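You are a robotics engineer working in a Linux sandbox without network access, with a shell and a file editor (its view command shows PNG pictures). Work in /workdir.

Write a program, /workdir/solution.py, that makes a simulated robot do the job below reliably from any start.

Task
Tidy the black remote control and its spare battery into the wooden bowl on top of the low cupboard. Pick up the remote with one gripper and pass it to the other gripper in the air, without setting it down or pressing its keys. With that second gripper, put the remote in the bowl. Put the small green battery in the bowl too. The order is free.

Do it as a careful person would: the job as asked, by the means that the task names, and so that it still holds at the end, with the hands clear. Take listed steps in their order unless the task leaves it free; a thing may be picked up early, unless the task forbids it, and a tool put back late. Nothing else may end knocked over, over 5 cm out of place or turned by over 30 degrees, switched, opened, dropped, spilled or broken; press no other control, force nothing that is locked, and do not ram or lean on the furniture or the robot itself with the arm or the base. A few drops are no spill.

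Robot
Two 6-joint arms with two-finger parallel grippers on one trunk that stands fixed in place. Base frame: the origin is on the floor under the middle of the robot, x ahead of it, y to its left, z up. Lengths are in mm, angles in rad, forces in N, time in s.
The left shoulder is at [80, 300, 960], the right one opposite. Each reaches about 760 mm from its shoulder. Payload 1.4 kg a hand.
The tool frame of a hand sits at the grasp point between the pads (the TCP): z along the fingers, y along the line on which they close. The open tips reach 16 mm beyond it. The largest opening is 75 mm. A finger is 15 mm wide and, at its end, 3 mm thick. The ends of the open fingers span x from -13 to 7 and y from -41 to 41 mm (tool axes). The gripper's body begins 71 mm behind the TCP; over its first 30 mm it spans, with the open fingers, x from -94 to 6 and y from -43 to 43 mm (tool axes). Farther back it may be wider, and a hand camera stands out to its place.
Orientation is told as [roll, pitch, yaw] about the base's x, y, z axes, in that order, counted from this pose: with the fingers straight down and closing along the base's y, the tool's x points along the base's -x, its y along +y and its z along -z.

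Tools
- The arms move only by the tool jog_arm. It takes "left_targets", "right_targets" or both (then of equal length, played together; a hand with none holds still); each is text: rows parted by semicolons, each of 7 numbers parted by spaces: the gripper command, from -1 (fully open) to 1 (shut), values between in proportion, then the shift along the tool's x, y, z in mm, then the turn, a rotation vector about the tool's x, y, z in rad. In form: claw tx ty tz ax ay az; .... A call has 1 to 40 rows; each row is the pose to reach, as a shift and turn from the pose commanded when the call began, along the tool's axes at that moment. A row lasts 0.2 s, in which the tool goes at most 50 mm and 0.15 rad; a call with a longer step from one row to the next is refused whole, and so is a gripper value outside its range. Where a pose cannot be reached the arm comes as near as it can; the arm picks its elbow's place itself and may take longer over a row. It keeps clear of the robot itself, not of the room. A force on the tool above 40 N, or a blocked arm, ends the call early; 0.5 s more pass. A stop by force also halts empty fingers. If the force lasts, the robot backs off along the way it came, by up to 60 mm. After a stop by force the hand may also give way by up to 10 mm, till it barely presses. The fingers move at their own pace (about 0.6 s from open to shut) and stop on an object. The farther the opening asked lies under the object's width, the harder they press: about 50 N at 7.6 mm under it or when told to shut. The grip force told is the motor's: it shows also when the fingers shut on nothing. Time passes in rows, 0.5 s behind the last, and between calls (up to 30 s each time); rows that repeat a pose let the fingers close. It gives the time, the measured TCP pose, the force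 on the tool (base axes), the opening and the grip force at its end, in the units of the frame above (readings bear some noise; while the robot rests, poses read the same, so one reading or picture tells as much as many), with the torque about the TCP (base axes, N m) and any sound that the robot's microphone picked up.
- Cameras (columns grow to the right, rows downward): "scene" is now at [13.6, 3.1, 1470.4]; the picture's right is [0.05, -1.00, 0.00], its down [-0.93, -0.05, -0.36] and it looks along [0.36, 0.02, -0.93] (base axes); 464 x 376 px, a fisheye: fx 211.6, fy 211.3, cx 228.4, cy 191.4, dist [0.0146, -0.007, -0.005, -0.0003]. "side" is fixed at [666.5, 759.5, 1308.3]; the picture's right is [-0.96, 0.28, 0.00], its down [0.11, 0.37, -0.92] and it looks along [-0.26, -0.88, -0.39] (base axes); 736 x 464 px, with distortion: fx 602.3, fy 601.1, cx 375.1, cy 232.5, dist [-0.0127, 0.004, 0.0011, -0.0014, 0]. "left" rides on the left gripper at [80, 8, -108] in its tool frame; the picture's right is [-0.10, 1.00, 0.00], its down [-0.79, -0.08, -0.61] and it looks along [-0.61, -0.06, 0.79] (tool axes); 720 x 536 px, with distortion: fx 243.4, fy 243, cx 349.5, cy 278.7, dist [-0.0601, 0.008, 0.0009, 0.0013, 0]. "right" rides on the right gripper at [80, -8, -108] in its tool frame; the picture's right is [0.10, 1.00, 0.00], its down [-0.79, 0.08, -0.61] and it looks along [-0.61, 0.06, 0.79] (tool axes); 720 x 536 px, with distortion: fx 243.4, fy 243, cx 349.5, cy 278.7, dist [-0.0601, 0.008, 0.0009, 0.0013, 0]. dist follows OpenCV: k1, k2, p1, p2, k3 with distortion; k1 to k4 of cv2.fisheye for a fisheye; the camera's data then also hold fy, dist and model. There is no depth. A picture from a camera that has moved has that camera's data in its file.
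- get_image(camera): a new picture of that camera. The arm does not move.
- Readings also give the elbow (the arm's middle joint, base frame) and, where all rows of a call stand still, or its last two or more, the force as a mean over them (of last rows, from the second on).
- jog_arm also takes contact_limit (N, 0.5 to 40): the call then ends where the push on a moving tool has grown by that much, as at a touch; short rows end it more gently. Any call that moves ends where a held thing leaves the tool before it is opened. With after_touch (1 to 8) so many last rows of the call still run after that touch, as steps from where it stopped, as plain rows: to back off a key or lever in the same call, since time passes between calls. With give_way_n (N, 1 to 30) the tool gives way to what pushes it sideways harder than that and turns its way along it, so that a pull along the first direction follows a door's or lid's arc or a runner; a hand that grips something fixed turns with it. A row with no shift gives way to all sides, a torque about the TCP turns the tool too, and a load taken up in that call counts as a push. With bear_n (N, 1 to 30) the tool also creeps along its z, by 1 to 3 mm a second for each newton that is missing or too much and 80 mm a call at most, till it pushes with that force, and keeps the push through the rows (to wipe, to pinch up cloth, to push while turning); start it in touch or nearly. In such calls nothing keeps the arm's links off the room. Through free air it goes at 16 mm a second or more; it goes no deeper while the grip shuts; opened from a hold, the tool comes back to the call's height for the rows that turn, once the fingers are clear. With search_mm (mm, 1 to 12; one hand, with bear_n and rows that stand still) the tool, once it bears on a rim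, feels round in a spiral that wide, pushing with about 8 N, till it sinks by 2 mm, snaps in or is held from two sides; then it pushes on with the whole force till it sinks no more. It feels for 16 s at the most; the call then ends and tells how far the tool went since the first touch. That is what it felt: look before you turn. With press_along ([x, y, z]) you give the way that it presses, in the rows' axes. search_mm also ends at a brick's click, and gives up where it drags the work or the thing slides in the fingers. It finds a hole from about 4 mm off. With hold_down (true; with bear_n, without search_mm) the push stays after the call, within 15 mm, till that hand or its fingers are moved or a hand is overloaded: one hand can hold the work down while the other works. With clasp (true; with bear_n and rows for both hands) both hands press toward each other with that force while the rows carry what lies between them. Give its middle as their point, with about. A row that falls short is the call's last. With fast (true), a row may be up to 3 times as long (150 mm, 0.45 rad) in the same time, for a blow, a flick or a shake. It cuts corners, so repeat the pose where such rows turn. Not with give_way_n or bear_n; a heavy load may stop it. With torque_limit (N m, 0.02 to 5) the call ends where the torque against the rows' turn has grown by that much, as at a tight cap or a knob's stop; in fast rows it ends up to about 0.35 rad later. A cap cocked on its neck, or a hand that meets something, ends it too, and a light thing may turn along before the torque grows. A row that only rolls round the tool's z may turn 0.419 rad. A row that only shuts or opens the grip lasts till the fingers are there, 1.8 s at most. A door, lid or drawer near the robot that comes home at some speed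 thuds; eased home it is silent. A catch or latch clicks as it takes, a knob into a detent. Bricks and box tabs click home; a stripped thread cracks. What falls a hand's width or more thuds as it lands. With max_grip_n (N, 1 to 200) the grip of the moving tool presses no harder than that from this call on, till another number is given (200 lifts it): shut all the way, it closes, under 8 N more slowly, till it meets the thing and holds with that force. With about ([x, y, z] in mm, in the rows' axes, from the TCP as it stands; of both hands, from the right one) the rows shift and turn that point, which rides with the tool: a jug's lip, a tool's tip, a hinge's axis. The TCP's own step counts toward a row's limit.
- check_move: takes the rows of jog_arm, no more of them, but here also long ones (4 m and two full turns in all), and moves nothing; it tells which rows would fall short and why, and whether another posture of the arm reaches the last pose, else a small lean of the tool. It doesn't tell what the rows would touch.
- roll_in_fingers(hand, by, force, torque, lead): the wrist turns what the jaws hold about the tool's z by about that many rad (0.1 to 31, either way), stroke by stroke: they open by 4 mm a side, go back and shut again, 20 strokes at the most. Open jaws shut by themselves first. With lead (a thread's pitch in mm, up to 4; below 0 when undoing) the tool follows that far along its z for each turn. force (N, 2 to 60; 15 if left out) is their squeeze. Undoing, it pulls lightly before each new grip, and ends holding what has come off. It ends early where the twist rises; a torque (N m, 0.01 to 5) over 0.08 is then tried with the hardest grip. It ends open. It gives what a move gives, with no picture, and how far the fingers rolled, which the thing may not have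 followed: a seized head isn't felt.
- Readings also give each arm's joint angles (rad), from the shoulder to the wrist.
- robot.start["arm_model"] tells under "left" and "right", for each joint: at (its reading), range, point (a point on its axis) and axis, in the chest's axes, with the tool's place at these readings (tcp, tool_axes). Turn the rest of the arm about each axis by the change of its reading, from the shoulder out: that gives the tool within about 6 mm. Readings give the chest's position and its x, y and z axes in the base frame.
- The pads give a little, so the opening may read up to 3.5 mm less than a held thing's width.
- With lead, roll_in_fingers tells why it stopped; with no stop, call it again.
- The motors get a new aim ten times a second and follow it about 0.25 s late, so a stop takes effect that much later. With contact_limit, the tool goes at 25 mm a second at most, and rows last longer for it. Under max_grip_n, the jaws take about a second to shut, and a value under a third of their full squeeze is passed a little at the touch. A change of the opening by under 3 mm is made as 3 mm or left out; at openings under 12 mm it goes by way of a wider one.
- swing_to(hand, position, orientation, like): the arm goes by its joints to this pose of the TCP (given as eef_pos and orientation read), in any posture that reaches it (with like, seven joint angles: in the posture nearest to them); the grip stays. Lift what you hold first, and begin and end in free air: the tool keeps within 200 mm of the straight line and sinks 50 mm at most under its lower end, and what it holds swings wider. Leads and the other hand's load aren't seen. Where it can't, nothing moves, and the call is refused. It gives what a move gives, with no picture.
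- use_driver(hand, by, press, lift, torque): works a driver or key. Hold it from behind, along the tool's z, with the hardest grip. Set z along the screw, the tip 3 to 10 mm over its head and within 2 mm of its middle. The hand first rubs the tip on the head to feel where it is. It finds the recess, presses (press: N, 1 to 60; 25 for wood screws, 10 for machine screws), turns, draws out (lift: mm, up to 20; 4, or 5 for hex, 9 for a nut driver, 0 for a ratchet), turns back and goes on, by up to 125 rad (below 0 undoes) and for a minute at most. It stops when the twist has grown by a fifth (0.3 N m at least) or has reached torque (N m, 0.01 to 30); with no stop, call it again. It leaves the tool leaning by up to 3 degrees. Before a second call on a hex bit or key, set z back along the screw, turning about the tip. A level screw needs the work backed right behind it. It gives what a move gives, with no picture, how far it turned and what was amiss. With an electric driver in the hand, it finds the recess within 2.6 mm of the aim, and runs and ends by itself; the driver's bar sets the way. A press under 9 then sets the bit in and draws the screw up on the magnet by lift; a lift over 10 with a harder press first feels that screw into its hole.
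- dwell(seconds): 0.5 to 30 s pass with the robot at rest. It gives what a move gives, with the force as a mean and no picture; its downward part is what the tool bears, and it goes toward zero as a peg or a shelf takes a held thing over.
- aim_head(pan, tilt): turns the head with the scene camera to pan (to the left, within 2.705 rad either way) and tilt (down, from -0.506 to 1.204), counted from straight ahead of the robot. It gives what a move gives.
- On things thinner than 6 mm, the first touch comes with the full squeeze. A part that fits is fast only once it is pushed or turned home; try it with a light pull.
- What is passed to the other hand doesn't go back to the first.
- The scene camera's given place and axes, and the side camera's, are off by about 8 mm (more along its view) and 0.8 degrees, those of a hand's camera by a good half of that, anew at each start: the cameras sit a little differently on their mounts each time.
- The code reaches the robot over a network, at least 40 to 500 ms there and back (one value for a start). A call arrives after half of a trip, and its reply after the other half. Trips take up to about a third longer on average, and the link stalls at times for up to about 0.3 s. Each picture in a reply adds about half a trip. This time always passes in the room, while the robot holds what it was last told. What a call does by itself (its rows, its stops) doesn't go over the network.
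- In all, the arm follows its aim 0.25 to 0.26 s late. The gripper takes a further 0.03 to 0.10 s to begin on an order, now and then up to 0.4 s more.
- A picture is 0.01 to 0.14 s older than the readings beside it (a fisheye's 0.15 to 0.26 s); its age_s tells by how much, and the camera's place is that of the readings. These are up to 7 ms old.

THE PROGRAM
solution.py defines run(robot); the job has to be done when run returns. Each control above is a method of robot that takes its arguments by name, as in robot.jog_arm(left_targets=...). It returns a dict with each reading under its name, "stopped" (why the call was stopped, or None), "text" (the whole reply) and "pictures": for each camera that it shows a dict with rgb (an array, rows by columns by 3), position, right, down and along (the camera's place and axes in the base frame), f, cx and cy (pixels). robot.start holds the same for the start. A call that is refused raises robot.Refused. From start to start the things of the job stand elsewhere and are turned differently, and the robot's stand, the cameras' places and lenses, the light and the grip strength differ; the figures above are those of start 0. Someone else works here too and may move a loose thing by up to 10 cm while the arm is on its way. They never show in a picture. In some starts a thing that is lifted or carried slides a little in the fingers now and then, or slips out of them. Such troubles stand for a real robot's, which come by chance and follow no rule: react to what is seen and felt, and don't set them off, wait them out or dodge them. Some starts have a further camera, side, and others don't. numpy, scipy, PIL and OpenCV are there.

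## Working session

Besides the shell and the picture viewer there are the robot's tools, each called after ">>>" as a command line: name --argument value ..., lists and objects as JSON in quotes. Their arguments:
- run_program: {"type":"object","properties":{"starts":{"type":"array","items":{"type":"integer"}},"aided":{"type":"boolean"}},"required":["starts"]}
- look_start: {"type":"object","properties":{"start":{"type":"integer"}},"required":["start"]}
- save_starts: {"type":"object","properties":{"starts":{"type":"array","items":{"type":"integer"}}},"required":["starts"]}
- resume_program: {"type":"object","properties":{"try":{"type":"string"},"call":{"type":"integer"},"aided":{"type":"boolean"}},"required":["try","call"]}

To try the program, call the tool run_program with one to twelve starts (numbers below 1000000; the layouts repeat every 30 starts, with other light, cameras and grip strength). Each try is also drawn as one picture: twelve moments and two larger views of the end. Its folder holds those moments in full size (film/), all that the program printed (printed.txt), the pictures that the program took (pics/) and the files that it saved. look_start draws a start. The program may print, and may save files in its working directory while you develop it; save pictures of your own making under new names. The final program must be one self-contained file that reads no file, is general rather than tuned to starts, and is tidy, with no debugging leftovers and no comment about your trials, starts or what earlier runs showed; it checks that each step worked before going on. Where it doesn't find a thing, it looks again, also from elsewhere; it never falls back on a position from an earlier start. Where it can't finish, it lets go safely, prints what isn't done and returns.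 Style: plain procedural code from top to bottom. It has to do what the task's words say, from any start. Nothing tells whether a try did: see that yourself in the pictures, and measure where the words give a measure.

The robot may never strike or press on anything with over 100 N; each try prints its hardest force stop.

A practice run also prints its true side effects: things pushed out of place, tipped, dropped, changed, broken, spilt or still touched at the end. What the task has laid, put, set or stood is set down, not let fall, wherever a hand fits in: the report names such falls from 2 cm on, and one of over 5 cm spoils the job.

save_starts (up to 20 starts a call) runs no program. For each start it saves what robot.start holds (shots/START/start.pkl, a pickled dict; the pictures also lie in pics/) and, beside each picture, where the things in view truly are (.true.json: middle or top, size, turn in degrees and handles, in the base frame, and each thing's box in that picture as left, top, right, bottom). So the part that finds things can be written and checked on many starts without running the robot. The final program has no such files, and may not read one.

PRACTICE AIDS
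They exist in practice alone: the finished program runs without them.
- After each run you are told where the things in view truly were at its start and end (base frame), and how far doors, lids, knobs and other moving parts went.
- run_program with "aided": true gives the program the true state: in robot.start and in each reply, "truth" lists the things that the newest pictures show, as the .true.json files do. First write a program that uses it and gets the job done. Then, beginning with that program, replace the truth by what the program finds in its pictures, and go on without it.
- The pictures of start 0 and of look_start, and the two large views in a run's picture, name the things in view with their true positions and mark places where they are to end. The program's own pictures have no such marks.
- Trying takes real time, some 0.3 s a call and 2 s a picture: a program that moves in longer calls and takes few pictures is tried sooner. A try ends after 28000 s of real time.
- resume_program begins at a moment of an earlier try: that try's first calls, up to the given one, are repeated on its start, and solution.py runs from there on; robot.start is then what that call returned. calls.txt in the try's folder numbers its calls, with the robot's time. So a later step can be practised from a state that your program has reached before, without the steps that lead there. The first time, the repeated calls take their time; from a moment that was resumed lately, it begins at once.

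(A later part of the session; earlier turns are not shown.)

View /workdir/dev/m_scene_0.png

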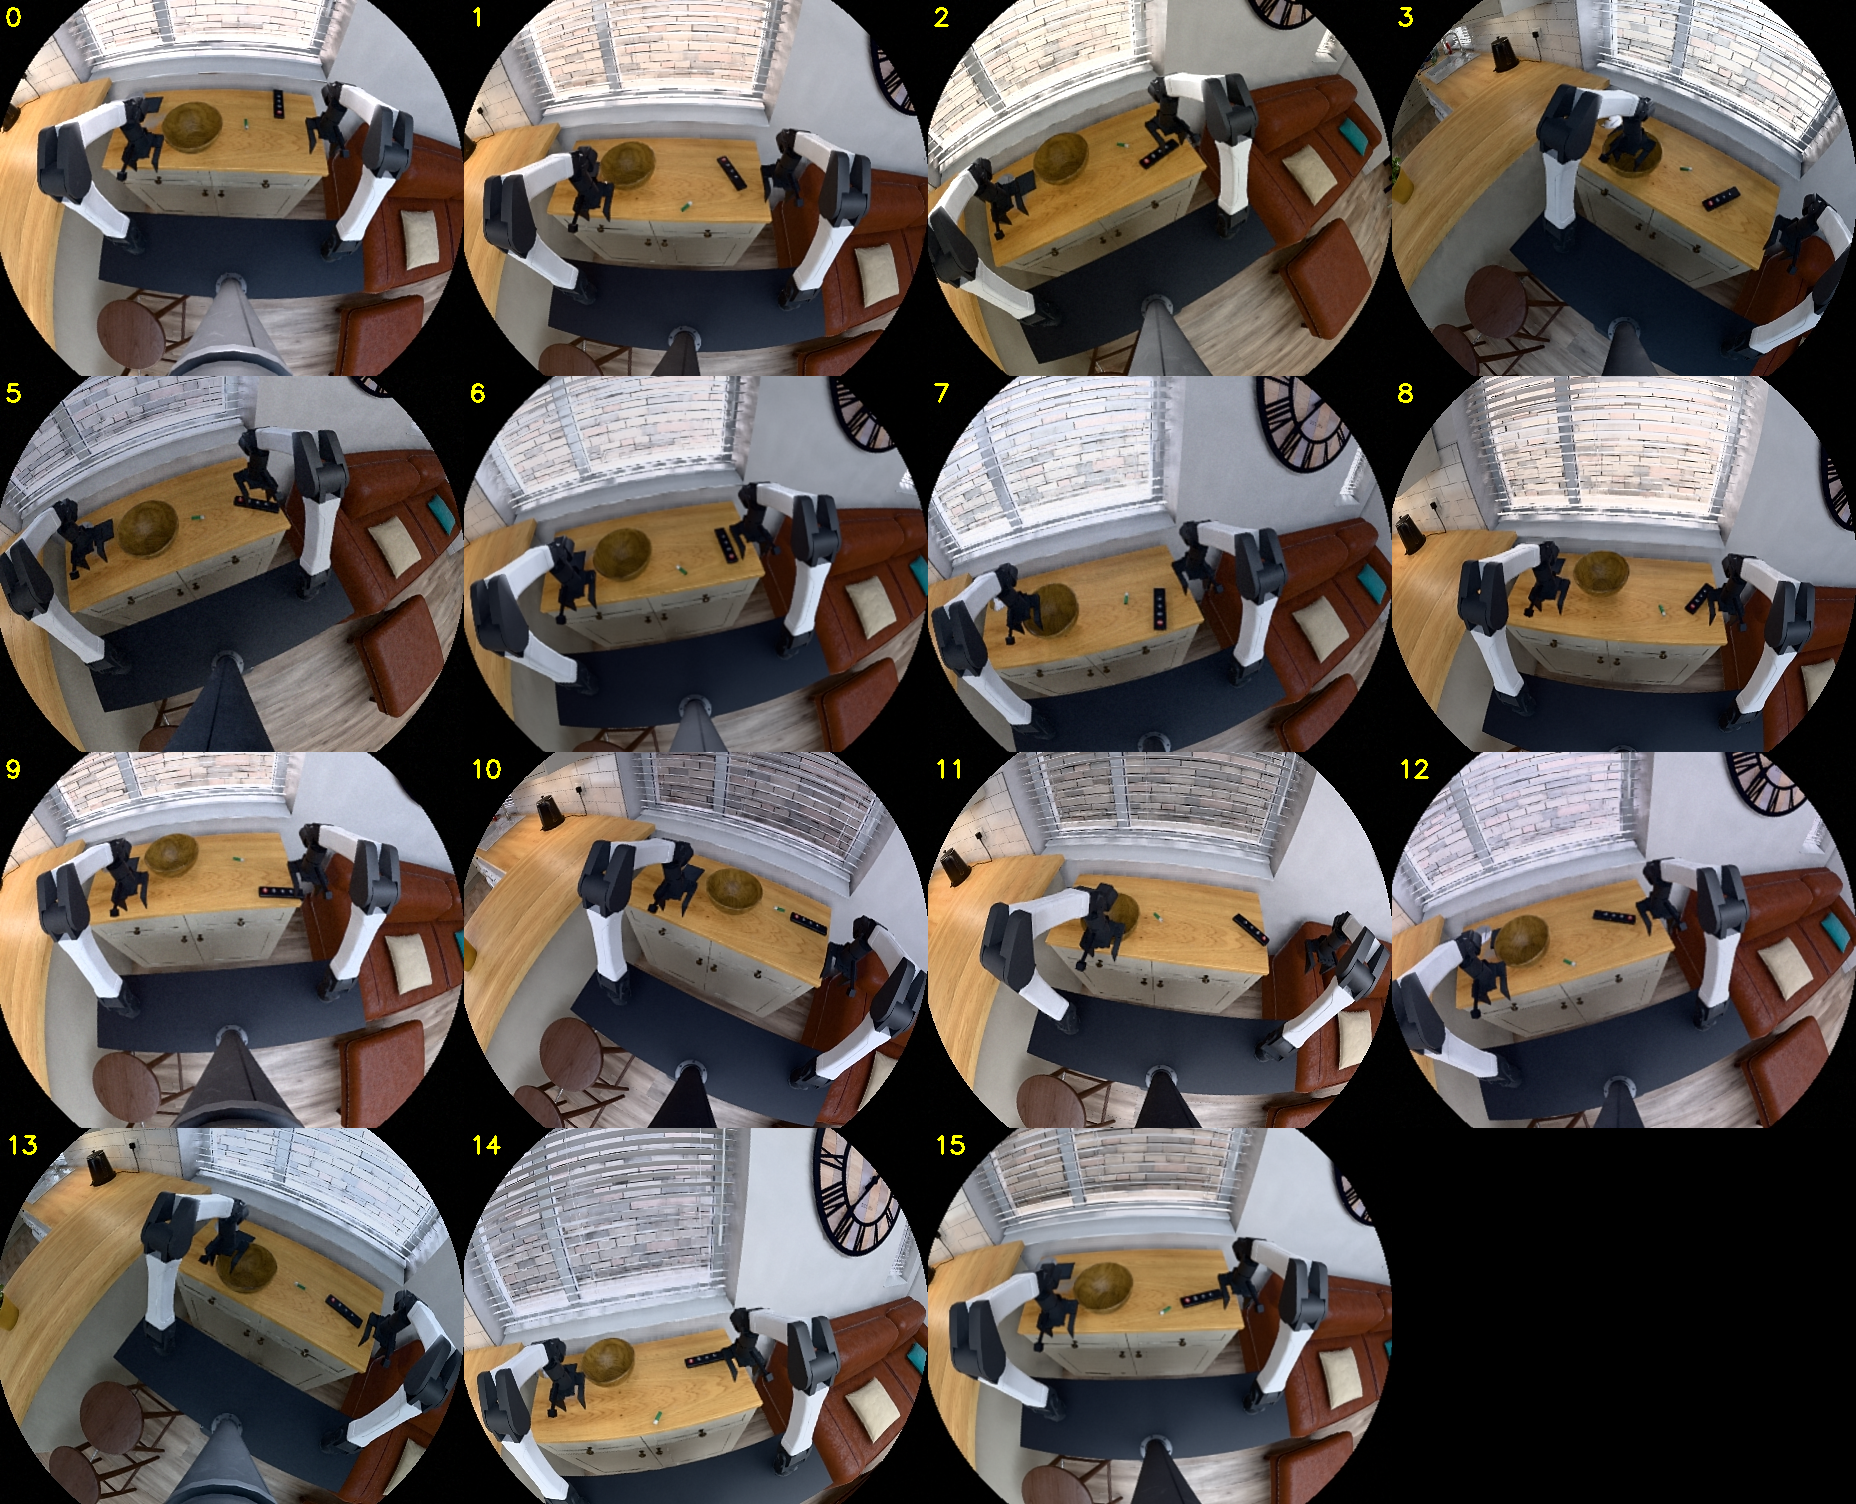

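View /workdir/dev/m_side_0.png

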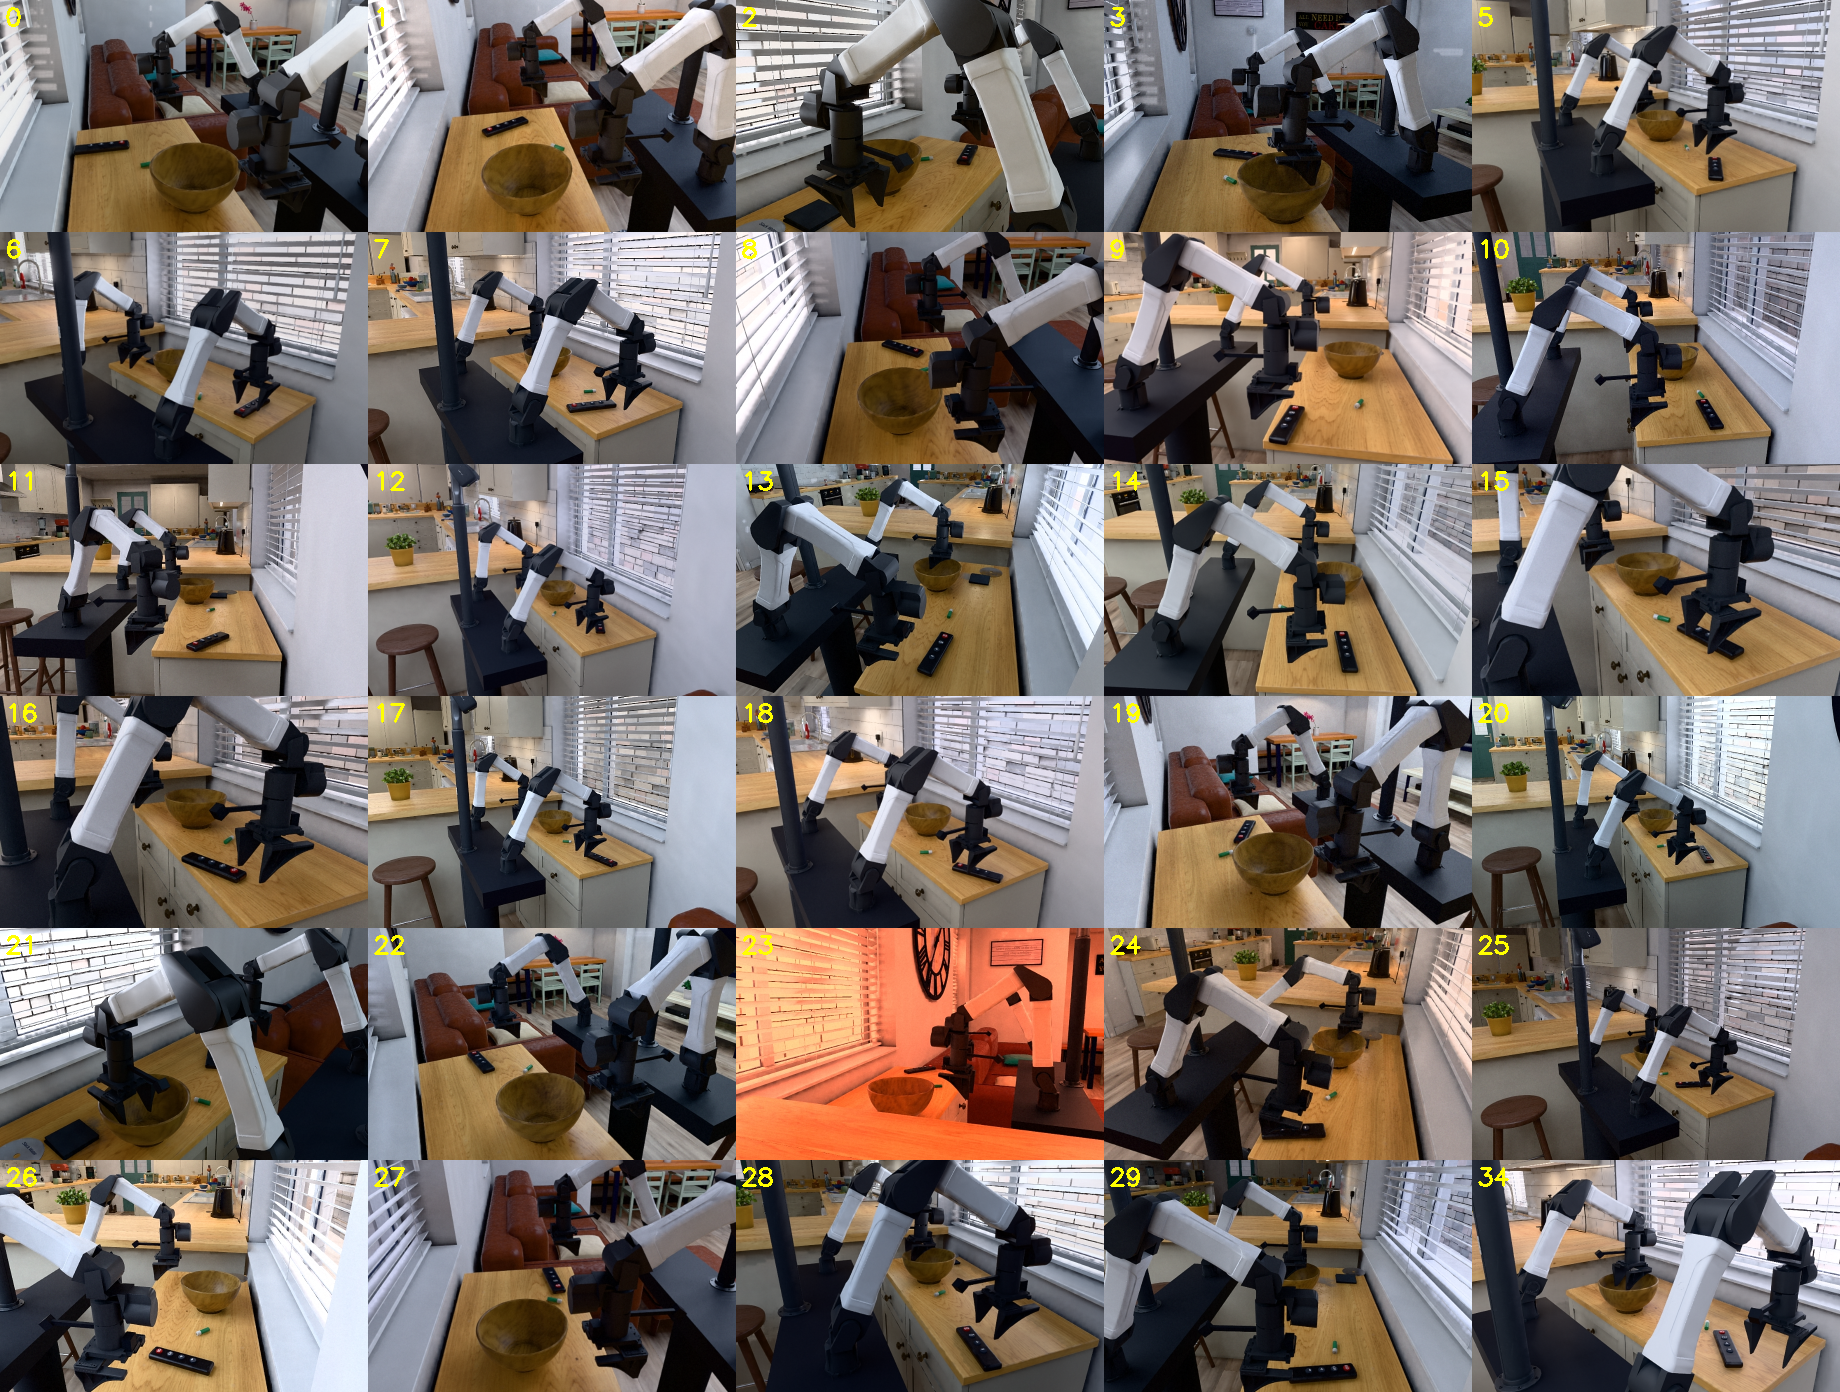

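```bash
cd /workdir; cat > dev/crop.py <<'E'
import cv2,numpy as np
def c(s,cam,x0,y0,x1,y1):
    im=cv2.imread(f'shots/{s}/pics/000_{cam}.png')[y0:y1,x0:x1]
    im=(255*(im/255.)**0.55).astype(np.uint8)
    return cv2.resize(im,(640,640),interpolation=cv2.INTER_CUBIC)
cv2.imwrite('dev/a.png',np.vstack([np.hstack([c(2,'side',80,110,430,460),c(15,'side',400,100,730,430),c(21,'side',110,130,440,460)]),np.hstack([c(16,'side',340,80,700,440),c(9,'side',180,100,500,420),c(34,'side',400,110,736,446)])]))
E
python3 dev/crop.py
```

```text
(no output)
```

View /workdir/dev/a.png

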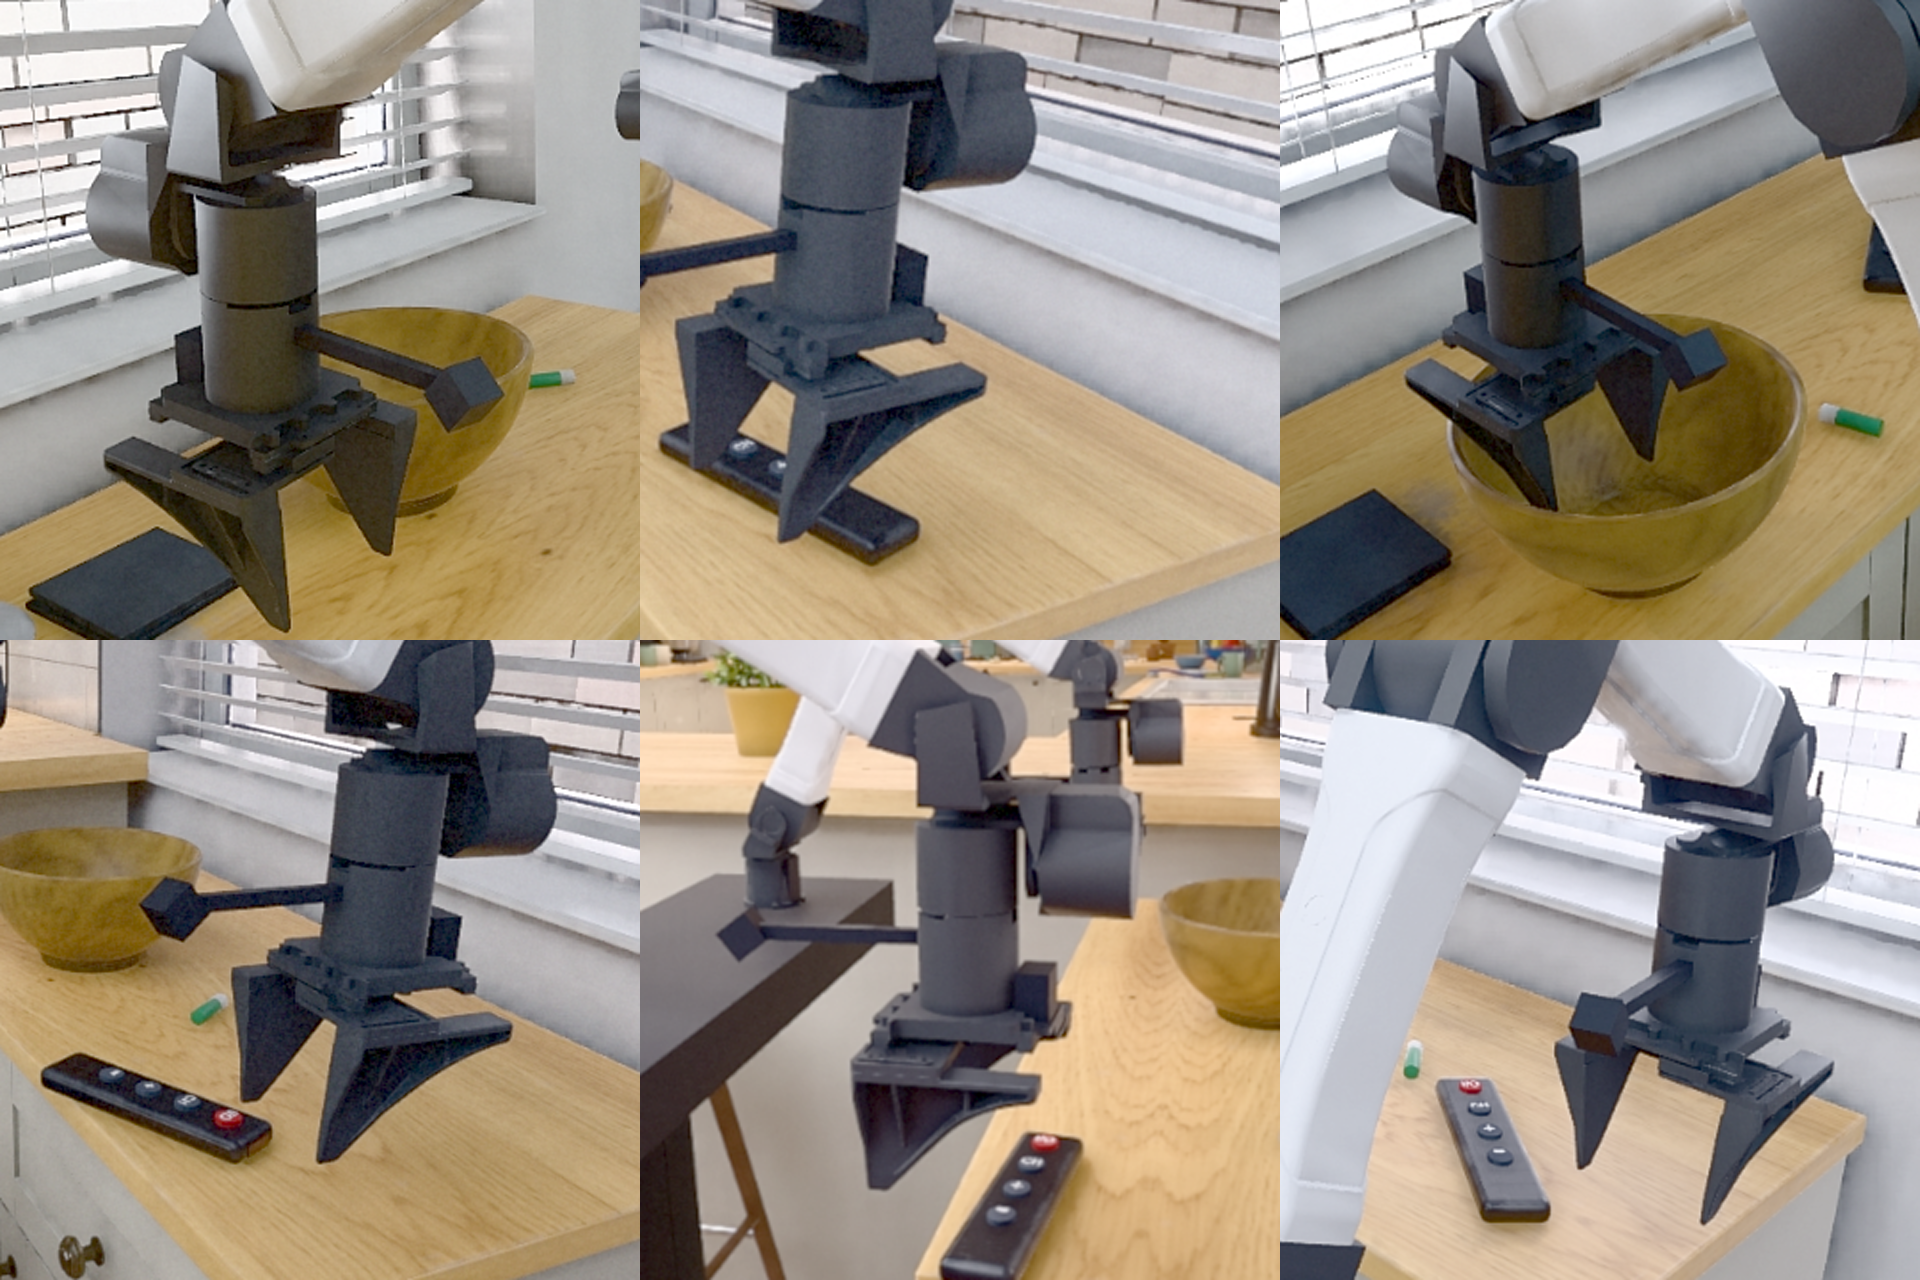

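```bash
cd /workdir; cat > dev/kin.py <<'E'
import numpy as np, pickle, json, glob, os, cv2
from scipy.spatial.transform import Rotation as Rot
R0=np.diag([-1.,1,-1])
def rv(v): return Rot.from_rotvec(v).as_matrix()
def ori2R(o): return Rot.from_euler('xyz',o).as_matrix()@R0
def R2ori(R): return Rot.from_matrix(R@R0).as_euler('xyz')
def fk(m,q,chest=np.array([0,0,960.])):
    R=np.eye(3);t=np.zeros(3)
    for i in range(7):
        a=np.array(m['axis'][i])
        if not a.any(): continue
        Ri=rv(a/np.linalg.norm(a)*(q[i]-m['at'][i])); p=np.array(m['point'][i])
        t=t+R@(p-Ri@p); R=R@Ri
    return R@np.array(m['tcp'])+t+chest, R@np.array(m['tool_axes']).T
def project(pic,P,pos=None,R=None):
    if R is None: R=np.array([pic['right'],pic['down'],pic['along']]).T
    if pos is None: pos=np.array(pic['position'])
    c=(np.atleast_2d(P)-pos)@R
    d=np.array(pic['dist'],float)
    if pic['model']=='fisheye':
        r=np.hypot(c[:,0],c[:,1]); th=np.arctan2(r,c[:,2])
        td=th*(1+d[0]*th**2+d[1]*th**4+d[2]*th**6+d[3]*th**8)
        x=c[:,0]/r*td;y=c[:,1]/r*td
    else:
        a=c[:,0]/c[:,2];b=c[:,1]/c[:,2];r2=a*a+b*b;k=1+d[0]*r2+d[1]*r2**2+d[4]*r2**3
        x=a*k+2*d[2]*a*b+d[3]*(r2+2*a*a);y=b*k+d[2]*(r2+2*b*b)+2*d[3]*a*b
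    return np.c_[x*pic['f']+pic['cx'],y*pic['fy']+pic['cy']]
def load(s):
    d=pickle.load(open(f'/workdir/shots/{s}/start.pkl','rb'));th={}
    for f in glob.glob(f'/workdir/shots/{s}/pics/*.true.json'):
        for t in json.load(open(f))['things']: th[t['name']]=t
    return d,th
SS=[s for s in sorted(int(x) for x in os.listdir('/workdir/shots')) if os.path.exists(f'/workdir/shots/{s}/start.pkl')]
E
cat > dev/t1.py <<'E'
from kin import *
np.set_printoptions(precision=2,suppress=True,linewidth=150)
d,th=load(0)
for h in('left','right'):
    m=d['arm_model'][h]
    q=np.array([0,0,0,np.pi/2,0,np.pi/2,0.])
    print(h,fk(m,q))
    R=np.eye(3);t=np.zeros(3)
    for i in range(7):
        a=np.array(m['axis'][i])
        if not a.any(): continue
        p=np.array(m['point'][i])
        print(i,R@p+t,R@a)
        Ri=rv(a/np.linalg.norm(a)*(q[i]-m['at'][i]))
        t=t+R@(p-Ri@p); R=R@Ri
for s in SS:
    d,th=load(s)
    o=[]
    for n in('remote control','rechargeable battery','wooden salad bowl'):
        c=np.array(th[n]['centre']);
        for b in((60,-300),(60,300)):
            if n[:3]=='rem' and b[1]>0: continue
            v=c[:2]-b;az=np.degrees(np.arctan2(v[1],v[0]))
            o.append('%4d %4d'%(np.linalg.norm(v),(th[n]['yaw']+90-az+90)%180-90))
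        o.append('|')
    print(s,' '.join(o), 'batt-bowl %d'%np.linalg.norm(np.array(th['rechargeable battery']['centre'][:2])-th['wooden salad bowl']['centre'][:2]),'batt-rem %d'%np.linalg.norm(np.array(th['rechargeable battery']['centre'][:2])-th['remote control']['centre'][:2]))
E
cd dev; python3 t1.py
```

```text
left (array([ 565.3 ,  299.94, 1240.07]), array([[ 0.,  0.,  1.],
       [-0.,  1., -0.],
       [-1., -0.,  0.]]))
0 [ 60.  300.  -40.9] [ 0.  0. -1.]
1 [ 80.   300.02   0.  ] [0. 1. 0.]
3 [ 79.97 299.95 264.01] [ 0.  1. -0.]
4 [325.02 299.95 324.04] [ 0.  1. -0.]
5 [399.03 299.99 363.53] [-0.  0.  1.]
6 [434.32 300.   324.03] [-1.  0. -0.]
right (array([ 565.3 , -300.03, 1239.98]), array([[-0.,  0.,  1.],
       [ 0.,  1., -0.],
       [-1.,  0., -0.]]))
0 [  60.  -300.   -40.9] [0. 0. 1.]
1 [  80.   -299.99    0.  ] [-0.  1.  0.]
3 [  79.96 -299.93  264.04] [-0.  1. -0.]
4 [ 324.99 -300.    324.  ] [-0.  1.  0.]
5 [ 398.96 -299.98  363.52] [-0. -0. -1.]
6 [ 434.3  -300.04  323.99] [ 1. -0. -0.]
0  645  -13 |  565  -23  602   37 |  619  -40  437   25 | batt-bowl 213 batt-rem 197
1  526   11 |  466  -84  452   -3 |  712  -50  474    5 | batt-bowl 255 batt-rem 240
2  380  -80 |  507   31  669  -88 |  613  -47  528   15 | batt-bowl 240 batt-rem 154
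3  532  -58 |  667   83  543  -38 |  729   32  396   88 | batt-bowl 222 batt-rem 188
5  378   58 |  457   43  567  -66 |  538  -63  433   11 | batt-bowl 181 batt-rem 232
6  456   -4 |  449    1  507   79 |  623  -68  450   -3 | batt-bowl 208 batt-rem 211
7  368  -39 |  488  -49  552   20 |  650   44  397  -70 | batt-bowl 278 batt-rem 136
8  500  -42 |  471   -4  587   63 |  689  -83  549  -26 | batt-bowl 266 batt-rem 177
9  401   74 |  620   46  699  -79 |  739  -21  576   31 | batt-bowl 266 batt-rem 238
10  606   82 |  654   76  703  -51 |  688   79  551  -44 | batt-bowl 212 batt-rem 146
11  485   48 |  627    9  521   71 |  686   34  393  -84 | batt-bowl 184 batt-rem 392
12  521   47 |  491    5  440   85 |  659   42  459  -75 | batt-bowl 172 batt-rem 265
13  496   66 |  583   54  556  -62 |  650  -49  390   14 | batt-bowl 224 batt-rem 210
14  509   82 |  435  -82  402    8 |  697  -65  529   -8 | batt-bowl 266 batt-rem 318
15  436  -87 |  447  -88  513  -11 |  634   30  445  -85 | batt-bowl 229 batt-rem 160
16  378   88 |  565    0  552   64 |  666   34  453  -84 | batt-bowl 189 batt-rem 196
17  461  -78 |  534  -71  526   -2 |  687  -47  468   11 | batt-bowl 205 batt-rem 287
18  435  -66 |  447  -62  504   15 |  655  -48  518   11 | batt-bowl 217 batt-rem 240
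19  413   47 |  553  -14  623   46 |  599   -1  434   67 | batt-bowl 231 batt-rem 168
20  576   65 |  496  -36  495   38 |  696   61  447  -60 | batt-bowl 241 batt-rem 236
21  479  -72 |  494  -36  393   47 |  664   32  354  -84 | batt-bowl 190 batt-rem 291
22  505  -87 |  405    7  550   83 |  664   42  457  -76 | batt-bowl 320 batt-rem 196
23  603   45 |  541   -9  517   59 |  816  -45  463    0 | batt-bowl 356 batt-rem 304
24  391   12 |  522   30  583  -84 |  654   24  462   87 | batt-bowl 236 batt-rem 205
25  457  -51 |  541  -60  410   16 |  676   33  376  -84 | batt-bowl 159 batt-rem 211
26  522  -33 |  629   13  616   70 |  744  -40  569   12 | batt-bowl 178 batt-rem 161
27  448   83 |  507  -55  578   11 |  737  -46  573    6 | batt-bowl 267 batt-rem 133
28  330   81 |  519  -22  445   53 |  644  -48  401   16 | batt-bowl 152 batt-rem 340
29  508    0 |  578   64  662  -58 |  684   32  381  -86 | batt-bowl 388 batt-rem 118
34  422   29 |  536    5  560   72 |  662   30  350  -84 | batt-bowl 305 batt-rem 143
```

```bash
cd /workdir/dev; cat > t2.py <<'E'
from kin import *
def boxpts(t):
    c=np.array(t['centre']);s=np.array(t['size'])/2;R=rv([0,0,np.radians(t['yaw'])])
    return np.array([c+R@(s*[a,b,1]) for a,b in((-1,-1),(1,-1),(1,1),(-1,1))])
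def poly(im,pic,P,col,k):
    Q=np.vstack([np.linspace(P[i],P[(i+1)%len(P)],12) for i in range(len(P))])
    R=np.array([pic['right'],pic['down'],pic['along']]).T;c=(Q-pic['position'])@R
    ok=c[:,2]>0.45*np.linalg.norm(c,axis=1)
    for u in project(pic,Q[ok]): cv2.circle(im,tuple(np.round((u+.5)*k-.5).astype(int)),1,col,-1)
ims=[]
for s,cam in((2,'right'),(18,'right'),(28,'right'),(3,'left'),(25,'left'),(34,'left')):
    d,th=load(s);pic=d['pictures'][cam];im=pic['rgb'][:,:,::-1].copy();k=1
    for n in('remote control','rechargeable battery'): poly(im,pic,boxpts(th[n]),(0,255,255),k)
    b=np.array(th['wooden salad bowl']['centre']);a=np.linspace(0,2*np.pi,20)[:-1]
    poly(im,pic,np.c_[b[0]+110*np.cos(a),b[1]+110*np.sin(a),a*0+910],(255,0,255),k)
    R=ori2R(d[cam+'_orientation']);p=np.array(d[cam+'_eef_pos'])
    for sy in(-1,1):
        poly(im,pic,np.array([p+R@[x,sy*y,16] for x,y in((-13,37.5),(7,37.5),(7,41),(-13,41))]),(0,255,0),k)
    ims.append(im)
cv2.imwrite('a.png',np.vstack([np.hstack(ims[:3]),np.hstack(ims[3:])]))
E
python3 t2.py
```

```text
(no output)
```

View /workdir/dev/a.png

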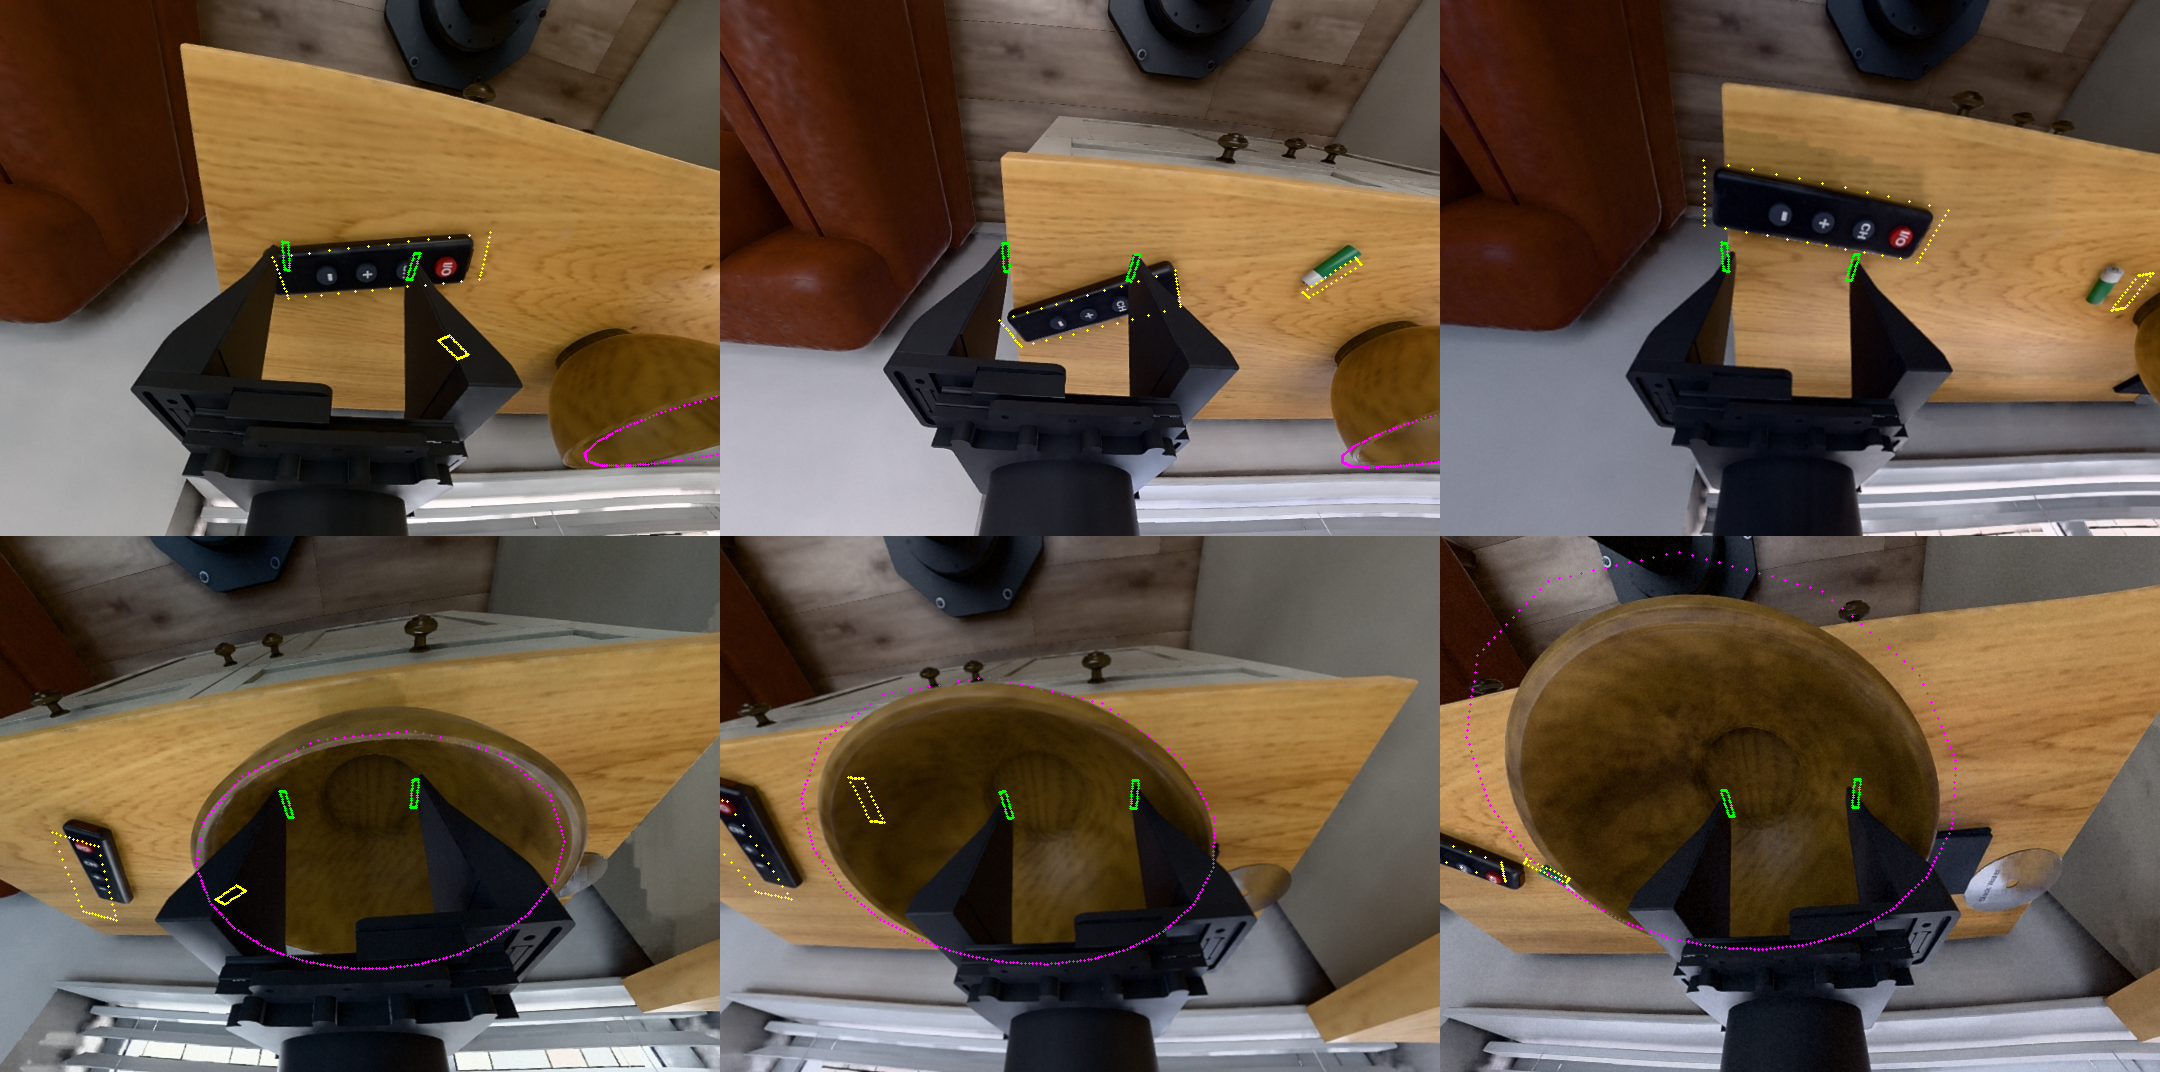

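```bash
cd /workdir; cat > solution.py <<'E'
import numpy as np, pickle, time
from scipy.spatial.transform import Rotation as Rot
np.set_printoptions(precision=1,suppress=True,linewidth=160)
R0=np.diag([-1.,1,-1])
def rv(v): return Rot.from_rotvec(v).as_matrix()
def ori2R(o): return Rot.from_euler('xyz',o).as_matrix()@R0
def R2ori(R): return Rot.from_matrix(R@R0).as_euler('xyz')
def run(robot):
    log=[]
    st={'r':robot.start}
    def rec(tag,r):
        log.append((tag,r)); 
        if 'left_eef_pos' in r: st['r']=r
        print('##',tag,r.get('time_s'),r.get('stopped'),list(r.get('pictures',{})))
        return r
    def pose(h): return np.array(st['r'][h+'_eef_pos']),ori2R(st['r'][h+'_orientation'])
    def show(h,p=None,R=None):
        a,B=pose(h)
        print('    ',a,'err',None if p is None else (a-p,np.degrees(Rot.from_matrix(B@R.T).as_rotvec())),'F',st['r'][h+'_wrist_force'],st['r'][h+'_finger_gap'],st['r'][h+'_grasp_force'])
    def jog(h,p,R,g,tag,step=30,**kw):
        a,B=pose(h); d=B.T@(np.array(p)-a); w=Rot.from_matrix(B.T@R).as_rotvec()
        n=int(max(1,np.ceil(np.linalg.norm(d)/step),np.ceil(np.linalg.norm(w)/0.12)))
        rows=';'.join('%.3f %.2f %.2f %.2f %.4f %.4f %.4f'%(g,*(d*k/n),*(w*k/n)) for k in range(1,n+1))
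        r=rec(tag,robot.jog_arm(**{h+'_targets':rows},**kw)); show(h,np.array(p),R); return r
    rec('start',robot.start)
    r=rec('up',robot.jog_arm(left_targets='-1 0 0 -40 0 0 0;-1 0 0 -80 0 0 0;-1 0 0 -110 0 0 0',right_targets='-1 0 0 -10 0 0 0;-1 0 0 -20 0 0 0;-1 0 0 -30 0 0 0'))
    print(r['text']); print([k for k in r])
    r=rec('head',robot.aim_head(pan=0.0,tilt=0.95)); print(r['text'][:200])
    r=rec('img',robot.get_image(camera='scene')); print(r['text'][:300],[k for k in r])
    h='right'
    p=np.array([480,-60,900.]); R=rv([0,0,0.5])@R0
    r=rec('swing',robot.swing_to(hand=h,position=list(p),orientation=list(R2ori(R)))); show(h,p,R); print(r['text'][:200])
    jog(h,p,R,-1,'fix1'); jog(h,p,R,-1,'fix2')
    jog(h,p,R,0,'half'); jog(h,p,R,1,'shut'); jog(h,p,R,-1,'open')
    for d in ([3,0,0],[3,3,0],[3,3,-3],[0,0,0]):
        jog(h,p+d,R,-1,'small')
    p=np.array([520,-60,850.])
    jog(h,p,R,-1,'low')
    r=jog(h,p-[0,0,50],R,-1,'touch',step=5,contact_limit=5); print(r['text'])
    a,B=pose(h)
    jog(h,a+[0,0,30],B,-1,'up')
    R=rv([0,0,0.5])@rv([0,-0.55,0])@R0
    p=np.array([590,-20,860.])
    jog(h,p,R,-1,'tilt')
    r=jog(h,p-[0,0,60],R,-1,'touch',step=5,contact_limit=3)
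    a,B=pose(h)
    jog(h,a+[0,0,60],B,-1,'up')
    r=robot.check_move(right_targets='-1 0 0 300 0 0 0'); print(r)
    pickle.dump(log,open('log.pkl','wb'))
E
```

```text
(no output)
```

>>> run_program --starts '[15]' --aided true

```text
start 15: the program crashed; ended at 4 s after 4 calls; force stops 0; side effects: none; picture: runs/003_start15/film.png
truly, at the start (base frame, mm): remote control middle [486.0, -204.0, 809.0], turned 15.0 degrees; wooden salad bowl middle [486.0, 170.0, 855.0], turned 168.0 degrees; rechargeable battery middle [433.0, -53.0, 807.0], turned 35.0 degrees; remote control volume down key middle [495.0, -239.0, 820.0], slid to -0.0 (shut 0.0, open 2.0); remote control volume up key middle [487.0, -206.0, 820.0], slid to -0.0 (shut 0.0, open 2.0); remote control channel key middle [478.0, -173.0, 820.0], slid to -0.0 (shut 0.0, open 2.0); remote control power key middle [469.0, -140.0, 820.0], slid to -0.0 (shut 0.0, open 2.0); left games cupboard drawer middle [493.0, 325.0, 671.0], slid to 0.0 (shut 0.0, open 300.0); right games cupboard drawer middle [493.0, -125.0, 671.0], slid to 0.0 (shut 0.0, open 300.0); slate coaster middle [662.0, 398.0, 809.0], turned -93.0 degrees
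truly, at the end (base frame, mm): remote control middle [486.0, -204.0, 809.0], turned 15.0 degrees; wooden salad bowl middle [486.0, 170.0, 855.0], turned 168.0 degrees; rechargeable battery middle [433.0, -53.0, 807.0], turned 35.0 degrees; remote control volume down key middle [495.0, -239.0, 820.0], slid to -0.0 (shut 0.0, open 2.0); remote control volume up key middle [487.0, -206.0, 820.0], slid to -0.0 (shut 0.0, open 2.0); remote control channel key middle [478.0, -173.0, 820.0], slid to -0.0 (shut 0.0, open 2.0); remote control power key middle [469.0, -140.0, 820.0], slid to -0.0 (shut 0.0, open 2.0); right games cupboard drawer middle [493.0, -125.0, 671.0], slid to 0.0 (shut 0.0, open 300.0); left games cupboard drawer middle [493.0, 325.0, 671.0], slid to 0.0 (shut 0.0, open 300.0); slate coaster middle [662.0, 398.0, 809.0], turned -93.0 degrees
truly, parts that move: remote control volume down key slides from 0 (shut) to 2 (open) mm: -0 at the start, -0 to -0 on the way, -0 at the end; remote control volume up key slides from 0 (shut) to 2 (open) mm: -0 at the start, -0 to -0 on the way, -0 at the end; remote control channel key slides from 0 (shut) to 2 (open) mm: -0 at the start, -0 to -0 on the way, -0 at the end; remote control power key slides from 0 (shut) to 2 (open) mm: -0 at the start, -0 to -0 on the way, -0 at the end; left games cupboard drawer slides from 0 (shut) to 300 (open) mm: 0 at the start, 0 to 0 on the way, 0 at the end; right games cupboard drawer slides from 0 (shut) to 300 (open) mm: 0 at the start, 0 to 0 on the way, 0 at the end
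## start 0.0 None ['scene', 'right', 'left', 'side']
## up 1.3 None []
time_s: 1.3
left_eef_pos: [303.9, 299.1, 991.1]
left_orientation: [0.007, 0.028, -0.011]
left_wrist_force: [1.3, 0.8, -2.0]
left_torque: [-0.01, -0.07, -0.08]
left_finger_gap: 75.0
left_grasp_force: 0.1
left_joint angles: [0.009, 0.084, 0.0, 1.698, 1.386, 1.578, -0.003]
left_elbow: [102.1, 300.2, 1223.1]
right_eef_pos: [395.8, -298.9, 909.1]
right_orientation: [-0.005, 0.01, 0.011]
right_wrist_force: [-1.5, 0.6, -2.0]
right_torque: [-0.01, -0.05, -0.01]
right_finger_gap: 75.0
right_grasp_force: 0.0
right_joint angles: [0.007, 0.45, 0.0, 1.555, 1.145, 1.576, -0.005]
right_elbow: [195.1, -299.0, 1198.1]
left joints allow a turn about the tool's z of: [2.094, -2.094]
right joints allow a turn about the tool's z of: [2.094, -2.094]
chest position: [0.0, 0.1, 960.1]
chest axes: [[1.0, 0.0, 0.0], [0.0, 1.0, 0.0], [0.0, 0.0, 1.0]]
head pan, tilt: [-0.033, 1.063]
['stopped', 'text', 'time_s', 'left_eef_pos', 'left_orientation', 'left_wrist_force', 'left_torque', 'left_finger_gap', 'left_grasp_force', 'left_joint angles', 'left_elbow', 'right_eef_pos', 'right_orientation', 'right_wrist_force', 'right_torque', 'right_finger_gap', 'right_grasp_force', 'right_joint angles', 'right_elbow', "left joints allow a turn about the tool's z of", "right joints allow a turn about the tool's z of", 'chest position', 'chest axes', 'head pan, tilt', 'truth', 'pictures']
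## head 2.7 None []
time_s: 2.7
left_eef_pos: [304.1, 299.1, 991.1]
left_orientation: [0.007, 0.027, -0.011]
left_wrist_force: [-0.3, 0.4, -2.3]
left_torque: [0.02, -0.02, 0.0]
left_finger_gap: 75.0
left_grasp_force: 0.1
## img None None ['scene']
taken ['stopped', 'text', 'taken', 'truth', 'pictures']
Traceback (most recent call last):
  File "solution.py", line 32, in run
    r=rec('swing',robot.swing_to(hand=h,position=list(p),orientation=list(R2ori(R)))); show(h,p,R); print(r['text'][:200])
                  ~~~~~~~~~~~~~~^^^^^^^^^^^^^^^^^^^^^^^^^^^^^^^^^^^^^^^^^^^^^^^^^^^^
Refused: it found no way there; nothing moved
```

```bash
cd /workdir/dev; cat >> kin.py <<'E'
def ik(hand,p,R):
    base=np.array([60.,300 if hand=='left' else -300]); s=-1 if hand=='left' else 1
    W=np.array(p)-166.3*R[:,2]-44*R[:,0]
    az=np.arctan2(W[1]-base[1],W[0]-base[0])
    er=np.array([np.cos(az),np.sin(az),0]); et=np.array([-np.sin(az),np.cos(az),0]); ez=np.array([0,0,1.])
    z=R[:,2]; pitch=np.arctan2(-z[2],z@er); side=np.arcsin(z@et)
    l=np.cos(pitch)*er-np.sin(pitch)*ez; n=np.cross(et,l)
    roll=np.arctan2(np.cross(n,R[:,0])@z,n@R[:,0])
    r=np.linalg.norm(W[:2]-base)-20-74*np.cos(pitch); h=W[2]-960+74*np.sin(pitch)
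    D=np.hypot(r,h); a,b=264.,np.hypot(245,60)
    if D>a+b: return None,a+b-D
    bend=np.arccos((D*D-a*a-b*b)/(2*a*b))
    q2=np.arctan2(r,h)-np.arctan2(b*np.sin(bend),a+b*np.cos(bend))
    q3=bend+np.arctan2(60,245)
    q4=pitch-(q2+q3-np.pi/2)
    return np.array([s*az,q2,0,q3,q4,np.pi/2-s*side,s*roll]),a+b-D
E
cat > t3.py <<'E'
from kin import *
np.set_printoptions(precision=3,suppress=True,linewidth=150)
d,th=load(0)
for h in('left','right'):
    m=d['arm_model'][h]
    for q in([0.3,0.4,0,1.5,0.8,1.2,0.7],[-0.5,0.8,0,1.0,1.0,2.0,-1.7]):
        p,R=fk(m,q);print(q,ik(h,p,R))
for p,R in (([430,-100,900],rv([0,0,0.5])@R0),([470,-60,800],rv([0,0,0.5])@R0),([590,-20,860],rv([0,0,0.5])@rv([0,-0.65,0])@R0)):
    print(ik('right',p,R))
E
python3 t3.py
```

```text
[0.3, 0.4, 0, 1.5, 0.8, 1.2, 0.7] (array([0.3, 0.4, 0. , 1.5, 0.8, 1.2, 0.7]), np.float64(98.94629676223326))
[-0.5, 0.8, 0, 1.0, 1.0, 2.0, -1.7] (array([-0.5,  0.8,  0. ,  1. ,  1. ,  2. , -1.7]), np.float64(36.80120809838263))
[0.3, 0.4, 0, 1.5, 0.8, 1.2, 0.7] (array([0.3, 0.4, 0. , 1.5, 0.8, 1.2, 0.7]), np.float64(99.01946930353483))
[-0.5, 0.8, 0, 1.0, 1.0, 2.0, -1.7] (array([-0.5,  0.8,  0. ,  1. ,  1. ,  2. , -1.7]), np.float64(36.79073118141645))
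(array([ 0.496,  0.816,  0.   ,  0.997,  1.329,  1.571, -0.004]), np.float64(36.477220849674325))
(array([0.527, 1.211, 0.   , 0.649, 1.281, 1.571, 0.027]), np.float64(10.759714553311198))
(array([ 0.484,  0.976,  0.   ,  0.955,  0.561,  1.561, -0.012]), np.float64(32.61291027510737))
```

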